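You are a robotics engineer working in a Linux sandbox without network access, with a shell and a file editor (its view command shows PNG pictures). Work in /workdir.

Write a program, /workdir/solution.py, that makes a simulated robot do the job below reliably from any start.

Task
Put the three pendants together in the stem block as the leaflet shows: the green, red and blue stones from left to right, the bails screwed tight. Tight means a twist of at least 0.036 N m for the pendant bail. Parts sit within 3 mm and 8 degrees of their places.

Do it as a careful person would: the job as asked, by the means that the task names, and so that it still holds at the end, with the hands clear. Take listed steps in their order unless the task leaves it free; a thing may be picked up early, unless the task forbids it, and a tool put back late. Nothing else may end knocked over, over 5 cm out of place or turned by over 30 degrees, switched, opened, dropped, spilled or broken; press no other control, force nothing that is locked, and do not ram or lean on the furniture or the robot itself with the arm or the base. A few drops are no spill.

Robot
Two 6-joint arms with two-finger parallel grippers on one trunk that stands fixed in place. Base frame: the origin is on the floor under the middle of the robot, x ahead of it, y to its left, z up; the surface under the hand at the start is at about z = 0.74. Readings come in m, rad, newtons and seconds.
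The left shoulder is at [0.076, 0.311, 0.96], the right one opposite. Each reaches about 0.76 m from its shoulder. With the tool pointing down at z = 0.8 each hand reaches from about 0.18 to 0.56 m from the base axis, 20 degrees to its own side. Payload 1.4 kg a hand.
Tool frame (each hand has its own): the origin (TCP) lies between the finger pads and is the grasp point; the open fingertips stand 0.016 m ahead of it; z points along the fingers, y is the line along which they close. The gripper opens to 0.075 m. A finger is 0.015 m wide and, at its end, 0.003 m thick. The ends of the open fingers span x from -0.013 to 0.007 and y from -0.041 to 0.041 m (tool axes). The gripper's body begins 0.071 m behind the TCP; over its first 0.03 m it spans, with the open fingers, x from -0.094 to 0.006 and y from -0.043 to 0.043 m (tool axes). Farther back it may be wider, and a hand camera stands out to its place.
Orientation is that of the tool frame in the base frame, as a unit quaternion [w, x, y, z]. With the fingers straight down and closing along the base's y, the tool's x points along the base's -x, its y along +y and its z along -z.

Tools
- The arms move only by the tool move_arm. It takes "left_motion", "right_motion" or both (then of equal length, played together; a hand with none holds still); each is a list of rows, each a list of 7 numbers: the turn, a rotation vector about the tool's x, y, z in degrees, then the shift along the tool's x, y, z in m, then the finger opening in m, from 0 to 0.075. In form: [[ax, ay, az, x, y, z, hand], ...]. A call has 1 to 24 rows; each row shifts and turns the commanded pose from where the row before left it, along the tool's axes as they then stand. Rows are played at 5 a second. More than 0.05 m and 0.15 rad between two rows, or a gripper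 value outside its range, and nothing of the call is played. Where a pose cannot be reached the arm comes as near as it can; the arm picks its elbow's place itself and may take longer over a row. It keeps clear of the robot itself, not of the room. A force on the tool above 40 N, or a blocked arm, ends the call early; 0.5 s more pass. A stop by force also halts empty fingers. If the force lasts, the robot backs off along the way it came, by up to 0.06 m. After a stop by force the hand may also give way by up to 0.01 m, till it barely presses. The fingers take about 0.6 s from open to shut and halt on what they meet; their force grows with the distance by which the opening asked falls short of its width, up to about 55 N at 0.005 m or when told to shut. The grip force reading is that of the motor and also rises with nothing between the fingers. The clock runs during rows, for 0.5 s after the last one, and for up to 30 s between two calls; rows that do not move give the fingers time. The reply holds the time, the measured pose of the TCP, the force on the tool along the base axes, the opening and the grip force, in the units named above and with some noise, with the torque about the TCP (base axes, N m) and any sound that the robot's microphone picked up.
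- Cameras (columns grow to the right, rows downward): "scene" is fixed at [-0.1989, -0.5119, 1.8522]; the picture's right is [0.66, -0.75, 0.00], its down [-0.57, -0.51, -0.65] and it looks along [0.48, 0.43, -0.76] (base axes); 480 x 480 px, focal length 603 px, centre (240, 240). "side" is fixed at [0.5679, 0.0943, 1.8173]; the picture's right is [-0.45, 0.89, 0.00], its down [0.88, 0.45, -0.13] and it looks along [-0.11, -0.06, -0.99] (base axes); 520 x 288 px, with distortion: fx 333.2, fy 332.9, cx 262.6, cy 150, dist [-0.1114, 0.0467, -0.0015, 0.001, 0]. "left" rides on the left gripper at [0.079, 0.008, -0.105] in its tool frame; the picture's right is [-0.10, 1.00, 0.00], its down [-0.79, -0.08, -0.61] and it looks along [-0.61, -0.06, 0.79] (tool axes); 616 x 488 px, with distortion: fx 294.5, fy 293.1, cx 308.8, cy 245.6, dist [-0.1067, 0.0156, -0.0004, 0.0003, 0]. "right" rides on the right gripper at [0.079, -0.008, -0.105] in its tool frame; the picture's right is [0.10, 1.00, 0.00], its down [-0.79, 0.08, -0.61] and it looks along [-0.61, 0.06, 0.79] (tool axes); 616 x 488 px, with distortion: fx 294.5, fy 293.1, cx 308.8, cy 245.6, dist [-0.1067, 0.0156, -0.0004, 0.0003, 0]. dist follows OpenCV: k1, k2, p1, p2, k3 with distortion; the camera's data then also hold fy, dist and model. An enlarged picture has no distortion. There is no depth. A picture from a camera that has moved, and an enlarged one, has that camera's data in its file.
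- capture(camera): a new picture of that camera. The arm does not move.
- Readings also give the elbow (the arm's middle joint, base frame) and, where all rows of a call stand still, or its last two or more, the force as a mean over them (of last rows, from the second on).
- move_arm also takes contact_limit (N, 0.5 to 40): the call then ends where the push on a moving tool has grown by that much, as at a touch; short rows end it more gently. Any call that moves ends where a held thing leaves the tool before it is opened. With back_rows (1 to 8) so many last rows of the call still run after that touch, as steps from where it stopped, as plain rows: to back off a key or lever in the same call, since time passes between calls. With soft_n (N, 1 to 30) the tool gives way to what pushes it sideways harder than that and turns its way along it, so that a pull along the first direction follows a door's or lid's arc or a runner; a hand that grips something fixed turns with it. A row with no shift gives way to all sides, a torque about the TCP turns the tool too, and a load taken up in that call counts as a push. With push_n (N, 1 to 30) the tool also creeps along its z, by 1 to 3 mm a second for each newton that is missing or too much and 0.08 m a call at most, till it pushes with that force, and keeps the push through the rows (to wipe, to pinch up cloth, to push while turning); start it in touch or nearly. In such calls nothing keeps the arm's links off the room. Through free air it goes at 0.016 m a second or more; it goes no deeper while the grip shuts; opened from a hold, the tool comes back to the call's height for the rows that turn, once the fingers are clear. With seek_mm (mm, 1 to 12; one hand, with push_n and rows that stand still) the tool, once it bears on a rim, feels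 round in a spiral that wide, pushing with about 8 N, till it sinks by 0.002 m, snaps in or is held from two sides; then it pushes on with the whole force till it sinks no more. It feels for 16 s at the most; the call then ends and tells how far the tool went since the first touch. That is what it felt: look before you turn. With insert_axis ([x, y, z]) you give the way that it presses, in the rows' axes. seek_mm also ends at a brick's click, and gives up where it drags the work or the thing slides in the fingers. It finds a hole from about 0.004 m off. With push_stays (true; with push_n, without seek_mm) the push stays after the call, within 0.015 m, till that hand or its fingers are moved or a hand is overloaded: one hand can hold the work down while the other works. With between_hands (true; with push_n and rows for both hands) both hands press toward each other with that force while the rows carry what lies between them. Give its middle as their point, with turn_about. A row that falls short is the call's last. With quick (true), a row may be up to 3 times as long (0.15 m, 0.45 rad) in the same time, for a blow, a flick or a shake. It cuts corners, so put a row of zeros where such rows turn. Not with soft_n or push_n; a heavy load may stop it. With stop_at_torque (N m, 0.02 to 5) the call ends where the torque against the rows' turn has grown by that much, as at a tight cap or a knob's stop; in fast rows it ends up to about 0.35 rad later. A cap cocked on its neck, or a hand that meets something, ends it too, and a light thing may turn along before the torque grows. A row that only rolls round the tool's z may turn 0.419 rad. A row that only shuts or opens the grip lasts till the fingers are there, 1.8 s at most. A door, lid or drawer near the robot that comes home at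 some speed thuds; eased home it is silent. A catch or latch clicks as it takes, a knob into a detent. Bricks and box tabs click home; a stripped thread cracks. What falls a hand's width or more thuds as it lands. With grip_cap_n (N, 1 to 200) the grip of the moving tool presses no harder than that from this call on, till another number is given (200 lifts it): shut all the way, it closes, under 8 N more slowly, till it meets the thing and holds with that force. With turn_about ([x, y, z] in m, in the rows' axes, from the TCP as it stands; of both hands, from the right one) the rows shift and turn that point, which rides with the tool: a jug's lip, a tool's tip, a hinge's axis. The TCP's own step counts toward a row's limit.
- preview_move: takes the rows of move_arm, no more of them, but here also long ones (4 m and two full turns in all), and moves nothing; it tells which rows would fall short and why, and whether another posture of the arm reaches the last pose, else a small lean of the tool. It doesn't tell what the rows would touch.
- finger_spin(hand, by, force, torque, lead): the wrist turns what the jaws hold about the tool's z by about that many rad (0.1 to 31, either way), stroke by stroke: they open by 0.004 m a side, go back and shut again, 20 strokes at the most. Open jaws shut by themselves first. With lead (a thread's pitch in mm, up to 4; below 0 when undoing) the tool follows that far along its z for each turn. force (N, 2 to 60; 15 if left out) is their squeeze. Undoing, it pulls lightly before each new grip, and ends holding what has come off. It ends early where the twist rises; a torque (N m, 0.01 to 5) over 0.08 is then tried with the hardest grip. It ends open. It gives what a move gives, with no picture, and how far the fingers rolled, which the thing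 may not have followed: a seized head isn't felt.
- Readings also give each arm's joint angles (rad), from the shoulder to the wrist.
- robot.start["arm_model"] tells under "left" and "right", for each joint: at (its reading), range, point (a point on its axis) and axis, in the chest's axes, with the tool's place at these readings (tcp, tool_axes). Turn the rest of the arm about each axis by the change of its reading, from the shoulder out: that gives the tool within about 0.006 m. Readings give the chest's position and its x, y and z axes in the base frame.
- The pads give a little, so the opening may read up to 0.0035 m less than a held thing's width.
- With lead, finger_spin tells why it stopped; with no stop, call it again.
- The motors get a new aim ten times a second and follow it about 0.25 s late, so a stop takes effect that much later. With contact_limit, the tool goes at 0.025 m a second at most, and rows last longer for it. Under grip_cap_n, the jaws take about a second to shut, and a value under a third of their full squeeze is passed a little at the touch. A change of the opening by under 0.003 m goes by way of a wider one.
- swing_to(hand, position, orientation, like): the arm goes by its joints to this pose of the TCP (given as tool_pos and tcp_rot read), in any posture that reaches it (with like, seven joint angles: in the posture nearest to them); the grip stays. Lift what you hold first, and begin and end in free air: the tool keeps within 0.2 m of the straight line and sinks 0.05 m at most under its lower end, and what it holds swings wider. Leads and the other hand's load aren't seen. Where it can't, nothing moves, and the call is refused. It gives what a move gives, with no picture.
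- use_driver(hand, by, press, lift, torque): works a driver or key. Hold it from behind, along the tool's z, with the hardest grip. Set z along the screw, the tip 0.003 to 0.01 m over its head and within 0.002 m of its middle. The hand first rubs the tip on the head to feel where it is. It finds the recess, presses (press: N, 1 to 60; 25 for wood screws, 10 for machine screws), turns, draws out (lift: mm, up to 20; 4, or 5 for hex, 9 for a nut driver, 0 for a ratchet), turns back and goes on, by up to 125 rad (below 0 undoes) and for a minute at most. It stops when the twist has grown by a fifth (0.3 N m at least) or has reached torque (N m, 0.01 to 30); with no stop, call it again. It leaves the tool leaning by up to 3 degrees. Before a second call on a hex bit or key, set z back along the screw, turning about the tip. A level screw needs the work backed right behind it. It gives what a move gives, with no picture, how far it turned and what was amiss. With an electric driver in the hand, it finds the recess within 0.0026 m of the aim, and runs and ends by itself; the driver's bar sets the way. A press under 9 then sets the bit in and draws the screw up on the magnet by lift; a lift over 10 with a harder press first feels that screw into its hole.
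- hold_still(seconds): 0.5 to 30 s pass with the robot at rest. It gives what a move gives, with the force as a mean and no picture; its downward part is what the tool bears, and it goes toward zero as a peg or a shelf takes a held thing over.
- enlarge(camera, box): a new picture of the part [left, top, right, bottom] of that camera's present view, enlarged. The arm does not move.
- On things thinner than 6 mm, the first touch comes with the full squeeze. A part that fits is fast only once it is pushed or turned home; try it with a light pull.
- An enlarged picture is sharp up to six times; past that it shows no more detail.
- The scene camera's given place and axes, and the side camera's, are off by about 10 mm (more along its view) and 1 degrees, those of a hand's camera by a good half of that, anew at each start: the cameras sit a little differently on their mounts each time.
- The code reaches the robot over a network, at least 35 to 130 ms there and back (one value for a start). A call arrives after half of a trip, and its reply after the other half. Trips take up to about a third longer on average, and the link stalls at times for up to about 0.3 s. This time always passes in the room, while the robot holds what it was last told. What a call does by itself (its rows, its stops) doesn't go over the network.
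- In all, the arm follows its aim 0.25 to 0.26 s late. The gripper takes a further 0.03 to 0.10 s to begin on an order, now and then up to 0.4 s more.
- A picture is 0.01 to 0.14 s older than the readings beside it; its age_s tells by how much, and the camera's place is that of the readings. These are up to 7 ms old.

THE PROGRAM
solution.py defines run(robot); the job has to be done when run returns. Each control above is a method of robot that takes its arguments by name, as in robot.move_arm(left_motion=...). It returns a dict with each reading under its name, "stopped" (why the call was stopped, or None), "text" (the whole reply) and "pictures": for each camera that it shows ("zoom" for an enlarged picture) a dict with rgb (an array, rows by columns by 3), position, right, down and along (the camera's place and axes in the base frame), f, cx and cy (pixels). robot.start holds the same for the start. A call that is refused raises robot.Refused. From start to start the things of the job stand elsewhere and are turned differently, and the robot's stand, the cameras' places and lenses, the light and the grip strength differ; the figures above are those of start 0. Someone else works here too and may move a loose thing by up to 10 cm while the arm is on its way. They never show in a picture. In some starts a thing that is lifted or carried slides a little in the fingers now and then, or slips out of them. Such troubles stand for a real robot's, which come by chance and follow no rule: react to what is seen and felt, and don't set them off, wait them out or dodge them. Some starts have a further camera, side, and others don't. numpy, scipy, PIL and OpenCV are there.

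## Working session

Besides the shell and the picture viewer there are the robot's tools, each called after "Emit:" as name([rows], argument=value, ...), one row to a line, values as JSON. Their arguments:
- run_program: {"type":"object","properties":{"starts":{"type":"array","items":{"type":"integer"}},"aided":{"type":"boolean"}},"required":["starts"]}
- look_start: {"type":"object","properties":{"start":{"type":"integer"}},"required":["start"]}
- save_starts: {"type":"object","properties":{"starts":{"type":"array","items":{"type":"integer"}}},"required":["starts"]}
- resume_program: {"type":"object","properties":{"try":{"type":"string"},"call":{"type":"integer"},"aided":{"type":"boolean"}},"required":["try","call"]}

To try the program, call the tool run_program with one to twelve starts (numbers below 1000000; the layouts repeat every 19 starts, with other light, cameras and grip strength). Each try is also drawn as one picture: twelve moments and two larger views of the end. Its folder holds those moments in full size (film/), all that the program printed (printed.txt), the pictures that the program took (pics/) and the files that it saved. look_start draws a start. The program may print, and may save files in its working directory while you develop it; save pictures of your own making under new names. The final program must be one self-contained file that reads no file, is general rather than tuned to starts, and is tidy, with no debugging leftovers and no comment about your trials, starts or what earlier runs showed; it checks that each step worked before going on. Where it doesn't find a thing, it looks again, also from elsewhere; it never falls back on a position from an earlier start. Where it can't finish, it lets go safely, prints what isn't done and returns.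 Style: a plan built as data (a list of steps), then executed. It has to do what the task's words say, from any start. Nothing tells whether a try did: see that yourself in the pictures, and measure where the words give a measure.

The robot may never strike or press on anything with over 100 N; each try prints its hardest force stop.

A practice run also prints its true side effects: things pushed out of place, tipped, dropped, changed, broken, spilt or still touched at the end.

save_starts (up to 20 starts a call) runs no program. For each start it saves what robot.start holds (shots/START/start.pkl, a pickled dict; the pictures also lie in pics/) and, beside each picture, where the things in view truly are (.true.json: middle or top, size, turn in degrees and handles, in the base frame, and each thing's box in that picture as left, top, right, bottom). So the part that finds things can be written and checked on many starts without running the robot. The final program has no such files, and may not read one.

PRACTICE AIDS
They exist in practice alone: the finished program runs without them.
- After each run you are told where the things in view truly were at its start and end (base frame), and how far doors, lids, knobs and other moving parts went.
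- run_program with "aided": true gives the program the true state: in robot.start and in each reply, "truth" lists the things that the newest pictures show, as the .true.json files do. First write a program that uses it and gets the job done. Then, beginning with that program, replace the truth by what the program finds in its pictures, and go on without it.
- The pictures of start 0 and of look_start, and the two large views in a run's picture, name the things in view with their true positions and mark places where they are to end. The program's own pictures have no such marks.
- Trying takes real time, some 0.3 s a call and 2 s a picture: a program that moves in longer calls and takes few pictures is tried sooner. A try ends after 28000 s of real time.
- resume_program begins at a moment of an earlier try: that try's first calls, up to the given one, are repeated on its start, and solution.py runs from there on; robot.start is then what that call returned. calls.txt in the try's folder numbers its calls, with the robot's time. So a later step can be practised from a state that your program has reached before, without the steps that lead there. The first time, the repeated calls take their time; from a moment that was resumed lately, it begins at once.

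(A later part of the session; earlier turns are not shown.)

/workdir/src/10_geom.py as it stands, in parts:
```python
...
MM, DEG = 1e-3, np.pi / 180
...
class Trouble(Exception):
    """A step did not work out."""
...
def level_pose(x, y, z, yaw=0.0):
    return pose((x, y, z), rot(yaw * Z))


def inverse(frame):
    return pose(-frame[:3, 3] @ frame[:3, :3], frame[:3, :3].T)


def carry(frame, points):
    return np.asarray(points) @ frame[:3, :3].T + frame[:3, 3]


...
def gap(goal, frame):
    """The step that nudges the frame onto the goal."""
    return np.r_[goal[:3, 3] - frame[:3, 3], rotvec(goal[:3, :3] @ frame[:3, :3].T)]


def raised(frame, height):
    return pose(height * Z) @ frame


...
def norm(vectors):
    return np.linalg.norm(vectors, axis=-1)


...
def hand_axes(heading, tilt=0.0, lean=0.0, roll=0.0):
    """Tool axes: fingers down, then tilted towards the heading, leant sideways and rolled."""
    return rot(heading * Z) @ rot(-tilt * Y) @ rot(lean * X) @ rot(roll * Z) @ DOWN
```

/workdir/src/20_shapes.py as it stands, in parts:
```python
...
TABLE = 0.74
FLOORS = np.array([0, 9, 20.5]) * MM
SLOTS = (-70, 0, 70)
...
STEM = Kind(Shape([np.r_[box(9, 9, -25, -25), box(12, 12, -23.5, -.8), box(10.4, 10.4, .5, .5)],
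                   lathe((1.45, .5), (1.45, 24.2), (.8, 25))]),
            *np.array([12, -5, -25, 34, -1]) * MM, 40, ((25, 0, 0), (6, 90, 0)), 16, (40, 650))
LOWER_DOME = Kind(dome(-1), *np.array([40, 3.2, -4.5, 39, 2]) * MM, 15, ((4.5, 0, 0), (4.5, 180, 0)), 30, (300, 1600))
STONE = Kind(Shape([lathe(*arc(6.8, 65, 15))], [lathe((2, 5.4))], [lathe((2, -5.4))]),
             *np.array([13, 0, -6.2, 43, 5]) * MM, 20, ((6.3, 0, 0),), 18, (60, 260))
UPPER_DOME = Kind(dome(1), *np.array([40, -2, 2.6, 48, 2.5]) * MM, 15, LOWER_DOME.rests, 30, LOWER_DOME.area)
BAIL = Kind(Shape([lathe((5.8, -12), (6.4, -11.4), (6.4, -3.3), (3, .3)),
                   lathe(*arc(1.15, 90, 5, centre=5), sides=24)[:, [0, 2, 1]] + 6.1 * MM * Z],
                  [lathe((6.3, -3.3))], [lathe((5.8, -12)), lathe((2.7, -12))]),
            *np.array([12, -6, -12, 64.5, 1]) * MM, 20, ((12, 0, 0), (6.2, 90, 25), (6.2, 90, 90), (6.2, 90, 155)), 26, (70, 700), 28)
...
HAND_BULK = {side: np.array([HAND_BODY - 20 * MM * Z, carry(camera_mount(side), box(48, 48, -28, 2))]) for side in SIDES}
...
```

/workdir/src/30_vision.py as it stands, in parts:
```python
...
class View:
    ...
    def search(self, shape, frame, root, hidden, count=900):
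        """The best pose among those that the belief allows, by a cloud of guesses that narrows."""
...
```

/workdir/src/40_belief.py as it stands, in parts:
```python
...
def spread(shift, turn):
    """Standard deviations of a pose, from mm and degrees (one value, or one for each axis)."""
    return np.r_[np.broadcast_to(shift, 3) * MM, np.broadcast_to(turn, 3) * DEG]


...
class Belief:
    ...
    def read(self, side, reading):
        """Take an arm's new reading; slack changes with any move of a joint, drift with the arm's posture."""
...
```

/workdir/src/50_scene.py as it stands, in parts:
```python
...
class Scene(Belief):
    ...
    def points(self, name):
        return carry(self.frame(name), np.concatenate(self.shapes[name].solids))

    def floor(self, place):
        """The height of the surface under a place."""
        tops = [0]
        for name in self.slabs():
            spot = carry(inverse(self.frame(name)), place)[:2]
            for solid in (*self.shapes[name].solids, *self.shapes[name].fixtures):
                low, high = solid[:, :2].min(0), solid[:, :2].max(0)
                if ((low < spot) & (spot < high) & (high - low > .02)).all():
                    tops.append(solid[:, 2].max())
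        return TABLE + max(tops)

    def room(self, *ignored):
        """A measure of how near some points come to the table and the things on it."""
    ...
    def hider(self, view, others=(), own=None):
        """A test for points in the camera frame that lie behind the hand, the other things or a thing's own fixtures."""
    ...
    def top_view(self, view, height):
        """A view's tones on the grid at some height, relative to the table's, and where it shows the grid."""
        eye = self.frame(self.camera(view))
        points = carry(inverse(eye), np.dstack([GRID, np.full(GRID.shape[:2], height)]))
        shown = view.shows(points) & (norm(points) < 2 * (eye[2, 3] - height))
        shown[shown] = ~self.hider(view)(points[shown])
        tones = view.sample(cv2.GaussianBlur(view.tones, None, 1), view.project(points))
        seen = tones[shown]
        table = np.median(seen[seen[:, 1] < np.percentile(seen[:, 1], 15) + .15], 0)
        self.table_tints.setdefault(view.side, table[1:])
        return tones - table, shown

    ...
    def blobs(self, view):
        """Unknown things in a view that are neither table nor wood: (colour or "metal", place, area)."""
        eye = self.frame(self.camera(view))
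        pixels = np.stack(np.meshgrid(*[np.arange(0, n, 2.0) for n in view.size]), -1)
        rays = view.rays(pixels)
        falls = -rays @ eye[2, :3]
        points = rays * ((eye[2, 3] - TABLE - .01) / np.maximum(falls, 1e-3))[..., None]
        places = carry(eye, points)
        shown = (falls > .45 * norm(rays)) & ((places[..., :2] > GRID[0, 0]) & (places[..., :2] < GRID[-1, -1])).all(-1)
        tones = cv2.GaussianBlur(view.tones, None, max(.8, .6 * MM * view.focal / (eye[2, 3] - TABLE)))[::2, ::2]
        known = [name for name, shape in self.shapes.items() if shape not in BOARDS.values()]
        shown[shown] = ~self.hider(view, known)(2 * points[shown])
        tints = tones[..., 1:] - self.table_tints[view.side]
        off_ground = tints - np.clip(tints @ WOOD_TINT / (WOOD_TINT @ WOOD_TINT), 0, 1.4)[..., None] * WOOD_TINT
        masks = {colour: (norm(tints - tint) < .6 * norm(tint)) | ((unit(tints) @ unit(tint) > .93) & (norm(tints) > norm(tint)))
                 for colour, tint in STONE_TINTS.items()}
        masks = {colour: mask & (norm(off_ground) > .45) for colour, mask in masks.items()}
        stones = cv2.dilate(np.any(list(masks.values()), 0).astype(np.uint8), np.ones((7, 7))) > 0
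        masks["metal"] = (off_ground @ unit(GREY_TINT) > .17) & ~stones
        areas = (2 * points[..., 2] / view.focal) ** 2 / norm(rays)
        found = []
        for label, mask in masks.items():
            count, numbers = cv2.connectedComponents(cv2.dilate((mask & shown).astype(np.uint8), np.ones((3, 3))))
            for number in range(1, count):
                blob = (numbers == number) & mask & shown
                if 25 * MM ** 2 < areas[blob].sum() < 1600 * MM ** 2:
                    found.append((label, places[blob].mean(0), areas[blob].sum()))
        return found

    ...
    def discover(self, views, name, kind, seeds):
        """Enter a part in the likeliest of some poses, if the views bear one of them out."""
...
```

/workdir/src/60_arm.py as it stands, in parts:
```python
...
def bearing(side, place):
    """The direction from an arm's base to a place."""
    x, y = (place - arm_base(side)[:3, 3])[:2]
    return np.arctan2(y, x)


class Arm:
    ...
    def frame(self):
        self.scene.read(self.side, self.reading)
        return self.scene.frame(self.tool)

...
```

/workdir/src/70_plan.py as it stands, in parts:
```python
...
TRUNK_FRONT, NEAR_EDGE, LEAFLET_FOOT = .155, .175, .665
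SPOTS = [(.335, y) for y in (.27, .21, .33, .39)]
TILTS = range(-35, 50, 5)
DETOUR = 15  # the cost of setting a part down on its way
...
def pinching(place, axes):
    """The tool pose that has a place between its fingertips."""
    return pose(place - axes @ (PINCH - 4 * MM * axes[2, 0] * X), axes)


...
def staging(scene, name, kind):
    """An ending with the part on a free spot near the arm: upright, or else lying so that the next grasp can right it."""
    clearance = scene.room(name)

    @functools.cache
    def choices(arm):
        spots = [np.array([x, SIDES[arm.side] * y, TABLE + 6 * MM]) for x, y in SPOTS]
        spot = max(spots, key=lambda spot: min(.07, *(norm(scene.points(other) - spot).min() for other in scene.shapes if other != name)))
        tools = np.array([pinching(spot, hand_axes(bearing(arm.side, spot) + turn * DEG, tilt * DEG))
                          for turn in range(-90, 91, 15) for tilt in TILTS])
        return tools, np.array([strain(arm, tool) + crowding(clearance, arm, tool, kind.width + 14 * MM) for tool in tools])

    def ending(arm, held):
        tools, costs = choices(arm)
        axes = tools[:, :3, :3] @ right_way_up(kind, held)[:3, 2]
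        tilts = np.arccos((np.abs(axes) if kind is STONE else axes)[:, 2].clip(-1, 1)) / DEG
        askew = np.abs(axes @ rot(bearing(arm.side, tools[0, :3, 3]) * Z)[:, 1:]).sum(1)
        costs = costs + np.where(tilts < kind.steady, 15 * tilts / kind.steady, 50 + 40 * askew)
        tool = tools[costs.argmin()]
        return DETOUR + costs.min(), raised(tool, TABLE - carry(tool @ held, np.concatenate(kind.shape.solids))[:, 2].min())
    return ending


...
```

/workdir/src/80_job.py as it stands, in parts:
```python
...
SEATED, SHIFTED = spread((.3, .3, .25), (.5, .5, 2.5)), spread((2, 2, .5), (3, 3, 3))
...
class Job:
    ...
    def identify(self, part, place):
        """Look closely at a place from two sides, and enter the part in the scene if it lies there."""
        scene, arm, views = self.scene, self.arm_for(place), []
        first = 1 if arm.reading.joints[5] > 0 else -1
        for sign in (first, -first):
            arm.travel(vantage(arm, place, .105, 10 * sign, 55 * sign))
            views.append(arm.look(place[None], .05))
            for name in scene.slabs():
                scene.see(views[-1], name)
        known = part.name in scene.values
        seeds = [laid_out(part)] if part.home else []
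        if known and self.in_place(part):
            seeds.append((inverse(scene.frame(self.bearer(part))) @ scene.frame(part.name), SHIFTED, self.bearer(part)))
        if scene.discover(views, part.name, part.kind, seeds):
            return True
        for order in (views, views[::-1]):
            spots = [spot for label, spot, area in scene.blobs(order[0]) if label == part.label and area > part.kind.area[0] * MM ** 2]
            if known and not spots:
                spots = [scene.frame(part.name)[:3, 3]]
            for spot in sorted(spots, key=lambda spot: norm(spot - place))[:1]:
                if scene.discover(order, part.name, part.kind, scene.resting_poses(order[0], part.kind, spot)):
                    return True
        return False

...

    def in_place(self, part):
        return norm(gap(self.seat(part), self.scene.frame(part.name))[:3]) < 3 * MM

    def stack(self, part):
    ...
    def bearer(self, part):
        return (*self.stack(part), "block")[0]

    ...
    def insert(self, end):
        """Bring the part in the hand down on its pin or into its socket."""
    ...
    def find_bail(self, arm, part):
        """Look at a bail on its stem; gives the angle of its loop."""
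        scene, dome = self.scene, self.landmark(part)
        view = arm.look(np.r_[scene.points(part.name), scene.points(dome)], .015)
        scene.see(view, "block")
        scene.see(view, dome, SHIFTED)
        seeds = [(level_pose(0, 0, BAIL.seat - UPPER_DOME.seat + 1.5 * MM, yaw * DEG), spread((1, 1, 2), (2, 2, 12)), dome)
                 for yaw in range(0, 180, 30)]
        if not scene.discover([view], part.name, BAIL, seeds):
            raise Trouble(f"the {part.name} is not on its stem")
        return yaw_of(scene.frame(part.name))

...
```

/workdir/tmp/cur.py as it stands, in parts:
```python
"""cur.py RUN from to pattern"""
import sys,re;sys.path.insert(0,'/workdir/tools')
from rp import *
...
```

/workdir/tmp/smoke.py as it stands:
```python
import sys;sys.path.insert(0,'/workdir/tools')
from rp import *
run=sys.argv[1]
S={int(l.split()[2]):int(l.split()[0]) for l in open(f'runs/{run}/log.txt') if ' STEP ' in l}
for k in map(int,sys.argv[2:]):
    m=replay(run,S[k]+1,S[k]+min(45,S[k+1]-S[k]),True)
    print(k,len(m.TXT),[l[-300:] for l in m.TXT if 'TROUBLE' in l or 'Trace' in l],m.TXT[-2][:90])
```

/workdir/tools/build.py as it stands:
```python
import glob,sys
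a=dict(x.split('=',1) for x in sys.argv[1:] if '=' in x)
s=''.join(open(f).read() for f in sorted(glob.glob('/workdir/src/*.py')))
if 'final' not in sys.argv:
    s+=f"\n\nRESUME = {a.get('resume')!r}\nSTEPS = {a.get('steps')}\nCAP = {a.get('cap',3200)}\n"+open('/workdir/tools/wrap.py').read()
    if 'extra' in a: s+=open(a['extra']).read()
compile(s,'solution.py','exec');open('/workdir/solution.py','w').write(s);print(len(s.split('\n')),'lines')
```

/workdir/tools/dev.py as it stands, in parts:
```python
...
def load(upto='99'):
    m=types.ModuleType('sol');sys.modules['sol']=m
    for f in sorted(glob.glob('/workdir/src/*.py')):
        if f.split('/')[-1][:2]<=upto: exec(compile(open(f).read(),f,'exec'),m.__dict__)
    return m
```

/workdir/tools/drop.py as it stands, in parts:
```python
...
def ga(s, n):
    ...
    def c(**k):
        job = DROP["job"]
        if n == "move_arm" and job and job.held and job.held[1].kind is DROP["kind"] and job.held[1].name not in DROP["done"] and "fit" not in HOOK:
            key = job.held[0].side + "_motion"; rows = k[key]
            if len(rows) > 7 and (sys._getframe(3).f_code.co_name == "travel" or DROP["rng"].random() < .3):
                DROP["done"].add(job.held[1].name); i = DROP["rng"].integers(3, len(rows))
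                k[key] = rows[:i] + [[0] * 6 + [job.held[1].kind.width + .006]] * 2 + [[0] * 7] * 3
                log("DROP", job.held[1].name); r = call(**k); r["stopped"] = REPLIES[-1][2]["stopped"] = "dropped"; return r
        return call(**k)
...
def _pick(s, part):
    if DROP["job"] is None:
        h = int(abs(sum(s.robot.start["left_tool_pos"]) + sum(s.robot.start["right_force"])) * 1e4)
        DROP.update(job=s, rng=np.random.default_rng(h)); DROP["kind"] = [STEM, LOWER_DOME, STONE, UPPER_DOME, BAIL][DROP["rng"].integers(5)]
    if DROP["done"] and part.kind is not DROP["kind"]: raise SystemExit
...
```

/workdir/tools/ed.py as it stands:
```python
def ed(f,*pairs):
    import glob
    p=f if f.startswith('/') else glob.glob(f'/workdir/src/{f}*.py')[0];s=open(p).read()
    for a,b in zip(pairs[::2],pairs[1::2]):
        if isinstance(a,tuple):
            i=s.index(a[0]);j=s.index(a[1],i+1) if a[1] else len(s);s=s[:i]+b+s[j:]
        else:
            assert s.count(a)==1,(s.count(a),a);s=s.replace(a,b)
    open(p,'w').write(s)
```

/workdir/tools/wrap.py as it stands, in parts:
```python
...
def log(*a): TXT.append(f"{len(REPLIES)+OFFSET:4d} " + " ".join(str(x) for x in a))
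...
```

```bash
cd /workdir && for a in "029_start195 340 352" "028_start109 680 692" "028_start112 610 622" "028_start113 696 707" "026_start103 668 680"; do echo $a; W=130 tools/lg $a 'fit |stroke' | grep -E "tool|before|mouth|travel|glide"; done
```

```text
029_start195 340 352
 342 = right lower dome before [-2.2 -0. 13.6] axis [14.3 0.2] yaw -179.6
 343 glide l miss [-0.1 -0.2 -0.] [-0.1 -0.3 -0.1] z 67.8 F [0.4, 0.2, -2.5] Tz 0.0 w 39.0
 344 = right lower dome in ('left', 'tool') [-2.2 -0. 13.6] axis [14.3 0.2] yaw -179.6
 345 glide l miss [-0.1 -0.5 -0.6] [0. 0.1 0.] z 99.1 F [2.7, -1.2, -0.9] Tz 0.03 w 39.0
 346 travel l [312.8 -45.5 852.3] tilt 14 miss [1.3 -0.3 1.5] w 39.0
 347 = right lower dome in ('left', 'tool') [-1. 0.1 17.] axis [16.6 0.5] yaw -179.6
 347 mouth off [0.3 1.9 30.6] [1.6 -1.7 -0.1] true-believed [1.6 -0.4 -1.2] tilt 176 stems [0, 0, 0]
 348 glide l miss [-1.2 -0.4 -0.9] [0.3 0. -0.2] z 81.7 F [-0.8, 2.7, 1.3] Tz -0.03 w 39.0
 349 = right lower dome in ('left', 'tool') [-1. 0. 17.] axis [15.8 0.7] yaw -179.7
 349 mouth off [1.2 0.4 12.8] [-0.5 0.3 -0.2] true-believed [1.9 0.2 -1.4] tilt 178 stems [0, 0, 0]
028_start109 680 692
 680 glide r miss [-0.8 0.1 -1.] [-0. 0. -0.] z 56.9 F [-0.5, -0.6, -1.5] Tz -0.02 w 11.8
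 681 = right bail in ('right', 'tool') [2.1 -0.1 7.1] axis [14.1 -0.9] yaw -119.3
 682 glide r miss [2.5 0.4 -1.1] [0. 0. 0.1] z 99.6 F [0.3, 0.2, -2.0] Tz 0.0 w 11.8
 683 travel r [284.9 -93.9 852.7] tilt 14 miss [0.1 0.2 -1.2] w 11.8
 684 = right bail in ('right', 'tool') [2.1 0.1 7.1] axis [15.2 -0.7] yaw -119.2
 684 mouth off [-0.2 -0.3 36.3] [-0.6 1.1 -0.] true-believed [2.2 -1. 0.4] tilt 1 stems [0, 0, 0]
 685 glide r miss [-0.6 -0.7 0.5] [-0.1 0.1 -0.] z 77.6 F [-0.1, 0.3, 1.1] Tz 0.02 w 11.8
 686 = right bail in ('right', 'tool') [2.1 -0.1 7.1] axis [14.4 0.2] yaw -119.3
 686 mouth off [0.6 0.3 11.6] [1.1 0.1 -0.1] true-believed [1.2 0. 0.2] tilt 0 stems [0, 0, 0]
 688 = right bail in ('right', 'tool') [6.1 0.1 8.1] axis [2.8 -10.2] yaw -122.9
 688 mouth off [-6.5 -2.4 3.3] [0.6 -15.4 -0.8] true-believed [5.1 2.7 0.9] tilt 0 stems [0, 0, 0]
 692 glide r miss [-0.1 0.2 -0.1] [-0. -0. -0.3] z 67.9 F [-1.7, -0.2, -3.1] Tz -0.03 w 11.8
028_start112 610 622
 610 = right bail before [1.2 0. 6.5] axis [19.9 0.2] yaw 91.1
 611 glide r miss [-1.6 -0.4 -0.6] [-0.1 0.3 0.1] z 47.3 F [0.9, 0.7, -2.5] Tz 0.0 w 11.5
 612 = right bail in ('right', 'tool') [1.4 0. 6.5] axis [18.9 0.] yaw 91.1
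 613 glide r miss [-1.4 -0.4 0.] [-0. 0.2 -0.] z 98.8 F [0.3, -0.5, -1.7] Tz 0.0 w 11.5
 614 travel r [321.7 -74.8 851.9] tilt 19 miss [1.5 -2.2 0.5] w 11.5
 615 = right bail in ('right', 'tool') [1.4 0.1 6.5] axis [19.3 -0.3] yaw 91.0
 615 mouth off [-1.4 2.2 34.5] [-0.4 -0.1 -0.5] true-believed [1.7 -0.2 -0.6] tilt 1 stems [0, 0, 0]
 616 glide r miss [0.1 0.1 0.2] [-0.1 -0.1 0.1] z 77.4 F [2.1, 1.4, 1.2] Tz 0.06 w 11.5
 617 = right bail in ('right', 'tool') [1.4 0. 6.5] axis [19.3 -0.3] yaw 91.0
 617 mouth off [-0.3 0.9 12.] [-0.3 0.1 -0.1] true-believed [0.7 0.1 -0.1] tilt 1 stems [0, 0, 0]
 619 = right bail in ('right', 'tool') [-1.5 0.1 2.4] axis [25. 0.3] yaw 91.0
 619 mouth off [3.2 4.4 6.] [-4.3 4.2 0.] true-believed [-2. -2.5 -3.] tilt 1 stems [0, 0, 0]
028_start113 696 707
 699 = middle bail before [0.5 0. 7.4] axis [15.1 0.] yaw 75.8
 700 glide r miss [-0.4 0.4 -0.4] [-0.1 -0. 0.2] z 57.0 F [0.0, 0.7, -0.9] Tz 0.0 w 12.2
 701 = middle bail in ('right', 'tool') [1. 0.1 7.8] axis [32. -0.5] yaw 77.3
 702 glide r miss [-1.1 -0.5 0.5] [-0. 0. -0.] z 98.0 F [-0.4, -0.7, -1.0] Tz 0.0 w 12.2
 703 travel r [314.4 7.1 852.3] tilt 32 miss [1.4 -0.7 1.3] w 12.2
 704 = middle bail in ('right', 'tool') [0.6 -0.1 7.4] axis [17.2 -0.4] yaw 75.9
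 704 mouth off [0.6 -1.4 33.1] [12. 8.2 -0.5] true-believed [1.8 -1.1 1.] tilt 17 stems [0, 0, 0]
 705 glide r miss [-1.6 -0.4 -0.8] [-0.2 0.2 -0.] z 79.6 F [2.2, 4.5, -0.5] Tz -0.02 w 12.2
 706 = middle bail in ('right', 'tool') [0.5 -0. 7.4] axis [14. -1.3] yaw 75.5
 706 mouth off [1.6 0. 12.9] [3. 1.2 -0.5] true-believed [0.4 -0.7 0.8] tilt 2 stems [0, 0, 0]
026_start103 668 680
 670 = left bail before [6.7 0. 7.5] axis [45.1 0.2] yaw -140.2
 671 glide l miss [-1.5 -0.3 -1.3] [0.3 0.4 -0.2] z 49.0 F [0.2, 0.0, -1.3] Tz 0.02 w 12.1
 672 = left bail in ('left', 'tool') [6.4 0. 7.4] axis [39.7 0.1] yaw -142.3
 673 glide l miss [-1. -0.5 -0.6] [-0. -0.2 -0.1] z 101.8 F [-1.0, 0.3, -2.0] Tz 0.03 w 12.1
 675 travel l [329.7 94.5 847.9] tilt 39 miss [-3.2 0.2 2.5] w 12.1
 676 = left bail in ('left', 'tool') [6.8 0.1 7.6] axis [46.9 -0.5] yaw -139.1
 676 mouth off [4.2 -0. 33.2] [-4. 6.7 0.1] true-believed [0.5 -0.5 -1.3] tilt 7 stems [0, 0, 0]
 677 glide l miss [-2. -1.5 0.2] [-0.4 0.5 -0.2] z 75.3 F [-5.9, 1.7, 2.1] Tz -0.01 w 12.1
 678 = left bail in ('left', 'tool') [6.7 0.2 7.6] axis [45.4 0.5] yaw -140.0
 678 mouth off [1.6 1.2 11.8] [1.3 -0.3 -0.1] true-believed [0.6 -0.8 -0.9] tilt 1 stems [0, 0, 0]
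```

```bash
cd /workdir && python - <<'E'
import re,glob,numpy as np,collections
D=collections.defaultdict(list)
for f in glob.glob('/workdir/runs/029*/log.txt')+glob.glob('/workdir/runs/030*/log.txt'):
    for l in open(f):
        x=re.search(r'= \w+ (.*) in (\w+ stem|block) \[(.*?)\]',l)
        if x: v=np.array(x[3].split(),float);v[0]=(v[0]+35)%70-35;D[x[1]].append(v)
for k,v in D.items(): v=np.array(v);print(k,len(v),np.hypot(*v[:,:2].T).max().round(1),v[:,2].min(),v[:,2].max())
import pickle
s,R=pickle.load(open('/workdir/runs/030_start220/log.pkl','rb'))
print([l for l in R[622][2]['text'].split('\n') if 'reach' in l], R[621][2]['right_joint angles'],R[622][2]['right_joint angles'])
E
grep -l "out of reach" runs/02[7-9]*/log.txt
```

```text
stem 71 0.8 33.9 34.3
lower dome 63 1.0 4.9 5.2
stone 58 0.7 8.9 9.1
upper dome 48 0.6 14.0 14.1
bail 38 1.1 30.3 30.9
["right hand out of reach, approached as far as the arm can: row 18 (row 18: the arm would meet the robot's body; short by 0.005 m and 0.0 rad)"] [0.113, 0.757, 0.0, 1.618, 1.339, 1.6, -0.026] [0.105, -0.26, 0.0, 2.925, -0.351, 1.574, -0.023]
```

```bash
cd /workdir && cat > tmp/e.py <<'E'
import sys;sys.path.insert(0,'/workdir/tools')
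from ed import ed
ed('20',"FLOORS = np.array([0, 9, 20.5]) * MM","FLOORS = np.array([0, 9, 20.5, 39]) * MM  # the table, a board, the block, a dome on its stem",
"(4.5, 180, 0)), 30, (300, 1600))","(4.5, 180, 0)), 78, (300, 1600))","LOWER_DOME.rests, 30, LOWER_DOME.area","LOWER_DOME.rests, 78, LOWER_DOME.area")
ed('50',"""        tops = [0]
""","""        tops = [0] + [self.frame(name)[2, 3] - TABLE for name, shape in self.shapes.items()
                      if shape is LOWER_DOME.shape and norm((place - self.frame(name)[:3, 3])[:2]) < 10 * MM]
""",
"""        shown[shown] = ~self.hider(view, known)(2 * points[shown])
""","""        shown[shown] = ~self.hider(view)(points[shown])
        bare = shown.copy()
        bare[shown] = ~self.hider(view, known)(2 * points[shown])
""","> .17) & ~stones","> .17) & bare & ~stones",
'"""Unknown things in a view that are neither table nor wood: (colour or "metal", place, area)."""','"""The stones and the unknown metal things in a view: (colour or "metal", place, area)."""')
ed('70',"(.335, y)","(.345, y)",
"""    clearance = scene.room(name)

    @functools.cache""","""    clearance = scene.room(name)
    ways = [(tilt, 0) for tilt in TILTS] + [(-60, .045)] * (kind in (LOWER_DOME, UPPER_DOME))  # a dome can be tipped over its rim

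    @functools.cache""",
"pinching(spot, hand_axes(bearing(arm.side, spot) + turn","pinching(spot + height * Z, hand_axes(bearing(arm.side, spot) + turn",
"for turn in range(-90, 91, 15) for tilt in TILTS])","for turn in range(-90, 91, 15) for tilt, height in ways])",
"""        return DETOUR + costs.min(), raised(tool, TABLE - carry(tool @ held, np.concatenate(kind.shape.solids))[:, 2].min())
""","""        lowest = min(carry(tool @ held, np.concatenate(kind.shape.solids))[:, 2].min(), carry(tool, HAND_BULK[arm.side])[..., 2].min() - 6 * MM)
        return DETOUR + costs.min(), raised(tool, TABLE - lowest)
""")
ed('80',("        if known and self.in_place(part):","        if scene.discover(views"),
"""        if known and norm((place - self.seat(part)[:3, 3])[:2]) < 8 * MM:
            seeds += self.seated_poses(part, self.bearer(part))
""",
"""            spots = [spot for label, spot, area in scene.blobs(order[0]) if label == part.label and area > part.kind.area[0] * MM ** 2]
""","""            spots = [spot for label, spot, area in scene.blobs(order[0])
                     if label == part.label and area > part.kind.area[0] * MM ** 2 and norm(spot - place) < .05]
""",
"""    def in_place(self, part):
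        return norm(gap(self.seat(part), self.scene.frame(part.name))[:3]) < 3 * MM
""",'''    def seated_poses(self, part, parent):
        """The poses that a part may have on its seat, each with its deviations and parent."""
        seat = inverse(self.scene.frame(parent)) @ self.seat(part)
        if part.kind is not BAIL:
            return [(seat, SHIFTED, parent)]
        return [(level_pose(0, 0, seat[2, 3] + 1.5 * MM, yaw * DEG), spread((1, 1, 2), (2, 2, 12)), parent) for yaw in range(0, 180, 30)]

    def in_place(self, part):
        offset = gap(self.seat(part), self.scene.frame(part.name))[:3]
        return norm(offset * (1, 1, .4 if part.kind is BAIL else 1)) < 3 * MM  # a bail has yet to be screwed down
''',
("        seeds = [(level_pose(0, 0, BAIL.seat - UPPER","            raise Trouble(f\"the {part.name} is not on its stem"),
"""        if not scene.discover([view], part.name, BAIL, self.seated_poses(part, dome)):
""")
E
python tmp/e.py; python - <<'E'
s=open('/workdir/tools/drop.py').read()
s=s.replace('''if len(rows) > 7 and (sys._getframe(3).f_code.co_name == "travel" or DROP["rng"].random() < .3):''','''if len(rows) > 4 and (sys._getframe(3).f_code.co_name == "travel" or sys._getframe(4).f_code.co_name == "lift" and DROP["rng"].random() < .25):''')
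s=s.replace('[STEM, LOWER_DOME, STONE, UPPER_DOME, BAIL][DROP["rng"].integers(5)]','[STEM, LOWER_DOME, LOWER_DOME, STONE, UPPER_DOME, UPPER_DOME][DROP["rng"].integers(6)]')
open('/workdir/tools/drop.py','w').write(s)
E
ls runs/030_start{211,219,220,221,212}/state{09,10,12,13,15}* 2>/dev/null | tr '\n' ' '; cat tmp/cur.py
```

```text
runs/030_start211/state09_348.pkl runs/030_start211/state09_410.pkl runs/030_start211/state09_467.pkl runs/030_start211/state10_508.pkl runs/030_start211/state10_574.pkl runs/030_start211/state10_671.pkl runs/030_start211/state10_767.pkl runs/030_start211/state10_863.pkl runs/030_start212/state09_433.pkl runs/030_start212/state10_466.pkl runs/030_start212/state12_555.pkl runs/030_start212/state12_628.pkl runs/030_start212/state12_732.pkl runs/030_start212/state12_835.pkl runs/030_start212/state12_938.pkl runs/030_start219/state09_371.pkl runs/030_start219/state09_488.pkl runs/030_start219/state09_584.pkl runs/030_start219/state09_681.pkl runs/030_start219/state09_780.pkl runs/030_start220/state09_378.pkl runs/030_start220/state10_409.pkl runs/030_start220/state12_480.pkl runs/030_start220/state13_1237.pkl runs/030_start220/state13_507.pkl runs/030_start220/state13_567.pkl runs/030_start220/state13_680.pkl runs/030_start220/state13_987.pkl runs/030_start221/state09_352.pkl runs/030_start221/state10_388.pkl runs/030_start221/state12_452.pkl runs/030_start221/state13_486.pkl runs/030_start221/state15_551.pkl runs/030_start221/state15_619.pkl runs/030_start221/state15_721.pkl runs/030_start221/state15_837.pkl runs/030_start221/state15_891.pkl """cur.py RUN from to pattern"""
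import sys,re;sys.path.insert(0,'/workdir/tools')
from rp import *
run,a,b=sys.argv[1],int(sys.argv[2]),int(sys.argv[3])
m=replay(run,a,b,True)
print(run,*[re.sub(r' +',' ',l)[:110] if 'Trace' not in l else l for l in m.TXT if int(l.split()[0])>=a and re.search(sys.argv[4]+'|Trace',l)],sep='\n')
```

```bash
cd /workdir && P='identify|discover|TROUBLE|STEP|travel'; python tmp/cur.py 030_start211 575 581 "$P"; python tmp/cur.py 030_start219 489 495 "$P"; python tmp/cur.py 030_start212 629 635 "$P";python tmp/cur.py 030_start221 620 627 "$P"; python tmp/cur.py 030_start218 832 838 "$P"; python tmp/cur.py 030_start220 681 700 "$P|SETDOWN|before"
```

```text
030_start211
 575 travel r [270.6 -25. 845. ] tilt 18 miss [-0.1 0.8 -1.1] w 70.0
 578 travel r [297.1 -47.4 845. ] tilt 18 miss [ 1.3 -0.7 -1.5] w 70.0
 579 = discover red stone True [306. -12.5 783.9] tilt 0.0 yaw 0
 579 identify red stone [300.3 -16.8 750. ] True [306. -12.5 783.9] 0.0
 581 travel r [309.1 -13.3 836.2] tilt 35 miss [ 52.2 408.4 -110.5] w 70.0
030_start219
 490 travel r [ 250. -420. 950.] tilt 0 miss [ 3. -0.4 1. ] w 74.9
 492 travel l [283.8 125. 845. ] tilt 18 miss [-1.8 -1.4 0.6] w 12.0
 495 travel l [260.8 99. 845. ] tilt 18 miss [-0.6 -0.6 0.7] w 12.0
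030_start212
 630 travel r [ 250. -420. 950.] tilt 0 miss [ 1.2 2.2 -1.3] w 13.7
 632 travel l [278. 132.4 845. ] tilt 18 miss [-0.5 -2.5 0.3] w 25.2
 635 travel l [255.2 106.3 845. ] tilt 18 miss [-0.4 0.4 -0.4] w 25.2
030_start221
 620 travel r [ 250. -420. 950.] tilt 0 miss [ 2.3 -1.1 1. ] w 52.1
 622 travel l [311.8 106.9 845. ] tilt 18 miss [-1.3 -1.9 0.2] w 14.1
 625 travel l [289.3 80.6 845. ] tilt 18 miss [-0.2 -0.3 -0.3] w 14.1
 626 = discover left bail True [ 0. -0.1 33.7] tilt 0.8 yaw 149
 626 identify left bail [319.9 77.1 750. ] True [318.2 78.3 807.8] 0.8
 626 STEP 16 fit the middle bail t 1098.2
 627 travel l [250. 420. 950.] tilt 0 miss [-56.4 276. 103.6] w 14.1
030_start218
 832 travel r [305.1 -33.5 845. ] tilt 18 miss [-0.4 2.3 0. ] w 14.0
 835 travel r [278.5 -11.2 845. ] tilt 18 miss [-1.6 1.2 -0.2] w 14.0
 836 = discover middle bail True [ 0.2 0.1 33.8] tilt 0.6 yaw -88
 836 identify middle bail [308.1 -2.8 750. ] True [307.6 -4.1 808.2] 0.6
 836 STEP 17 fit the right bail t 1455.9
 837 travel r [ 556.1 -381.1 797.7] tilt 20 miss [ 161.9 -382.6 0.6] w 25.9
 838 TROUBLE the right bail is not where it was
030_start220
 681 travel r [ 318.1 -289.3 845. ] tilt 18 miss [0.6 0.2 0.7] w 64.3
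 684 travel r [ 314.4 -254.8 845. ] tilt 18 miss [-0.4 -0.6 -1.1] w 64.3
 685 = discover middle upper dome False
 685 = discover middle upper dome True [ 366.7 -267.2 744.6] tilt 179.9 yaw -177
 685 identify middle upper dome [ 341.5 -269.3 750. ] True [ 366.7 -267.2 744.6] 179.9
 686 travel r [ 360.5 -267.5 797.4] tilt 45 miss [ 0.5 -0.2 -1.3] w 54.3
 694 = middle upper dome before [ 3.8 0. 14. ] axis [44.7 0.2] yaw -0.8
 696 SETDOWN
 698 travel r [ 347.7 -218.4 834.1] tilt 60 miss [ 9.8 61.5 30.6] w 39.4
```

```bash
cd /workdir && python tools/build.py cap=3000 steps='range(18)' extra=tools/drop.py && python tmp/smoke.py 029_start200 3 9 18 21 | cut -c1-200
```

```text
1850 lines
3 53 []  251 STEP 4 fit the middle stem t 411.6
9 74 []  478   stroke l miss [ 0.2  0.2 -0. ] [-0.1  0.3  0.2] lead [ 2 17  3 -1 -4 -2] q3 -0.19
18 62 []  987   glide l miss [ 0.1  0.8 -0.2] [ 0.1 -0.1 -0.3] z 60.5 lead [ -4 -15  12  -7   1 -13
21 10 [] 1366 STEP 22 check the pendant with the middle bail t 2395.8
```

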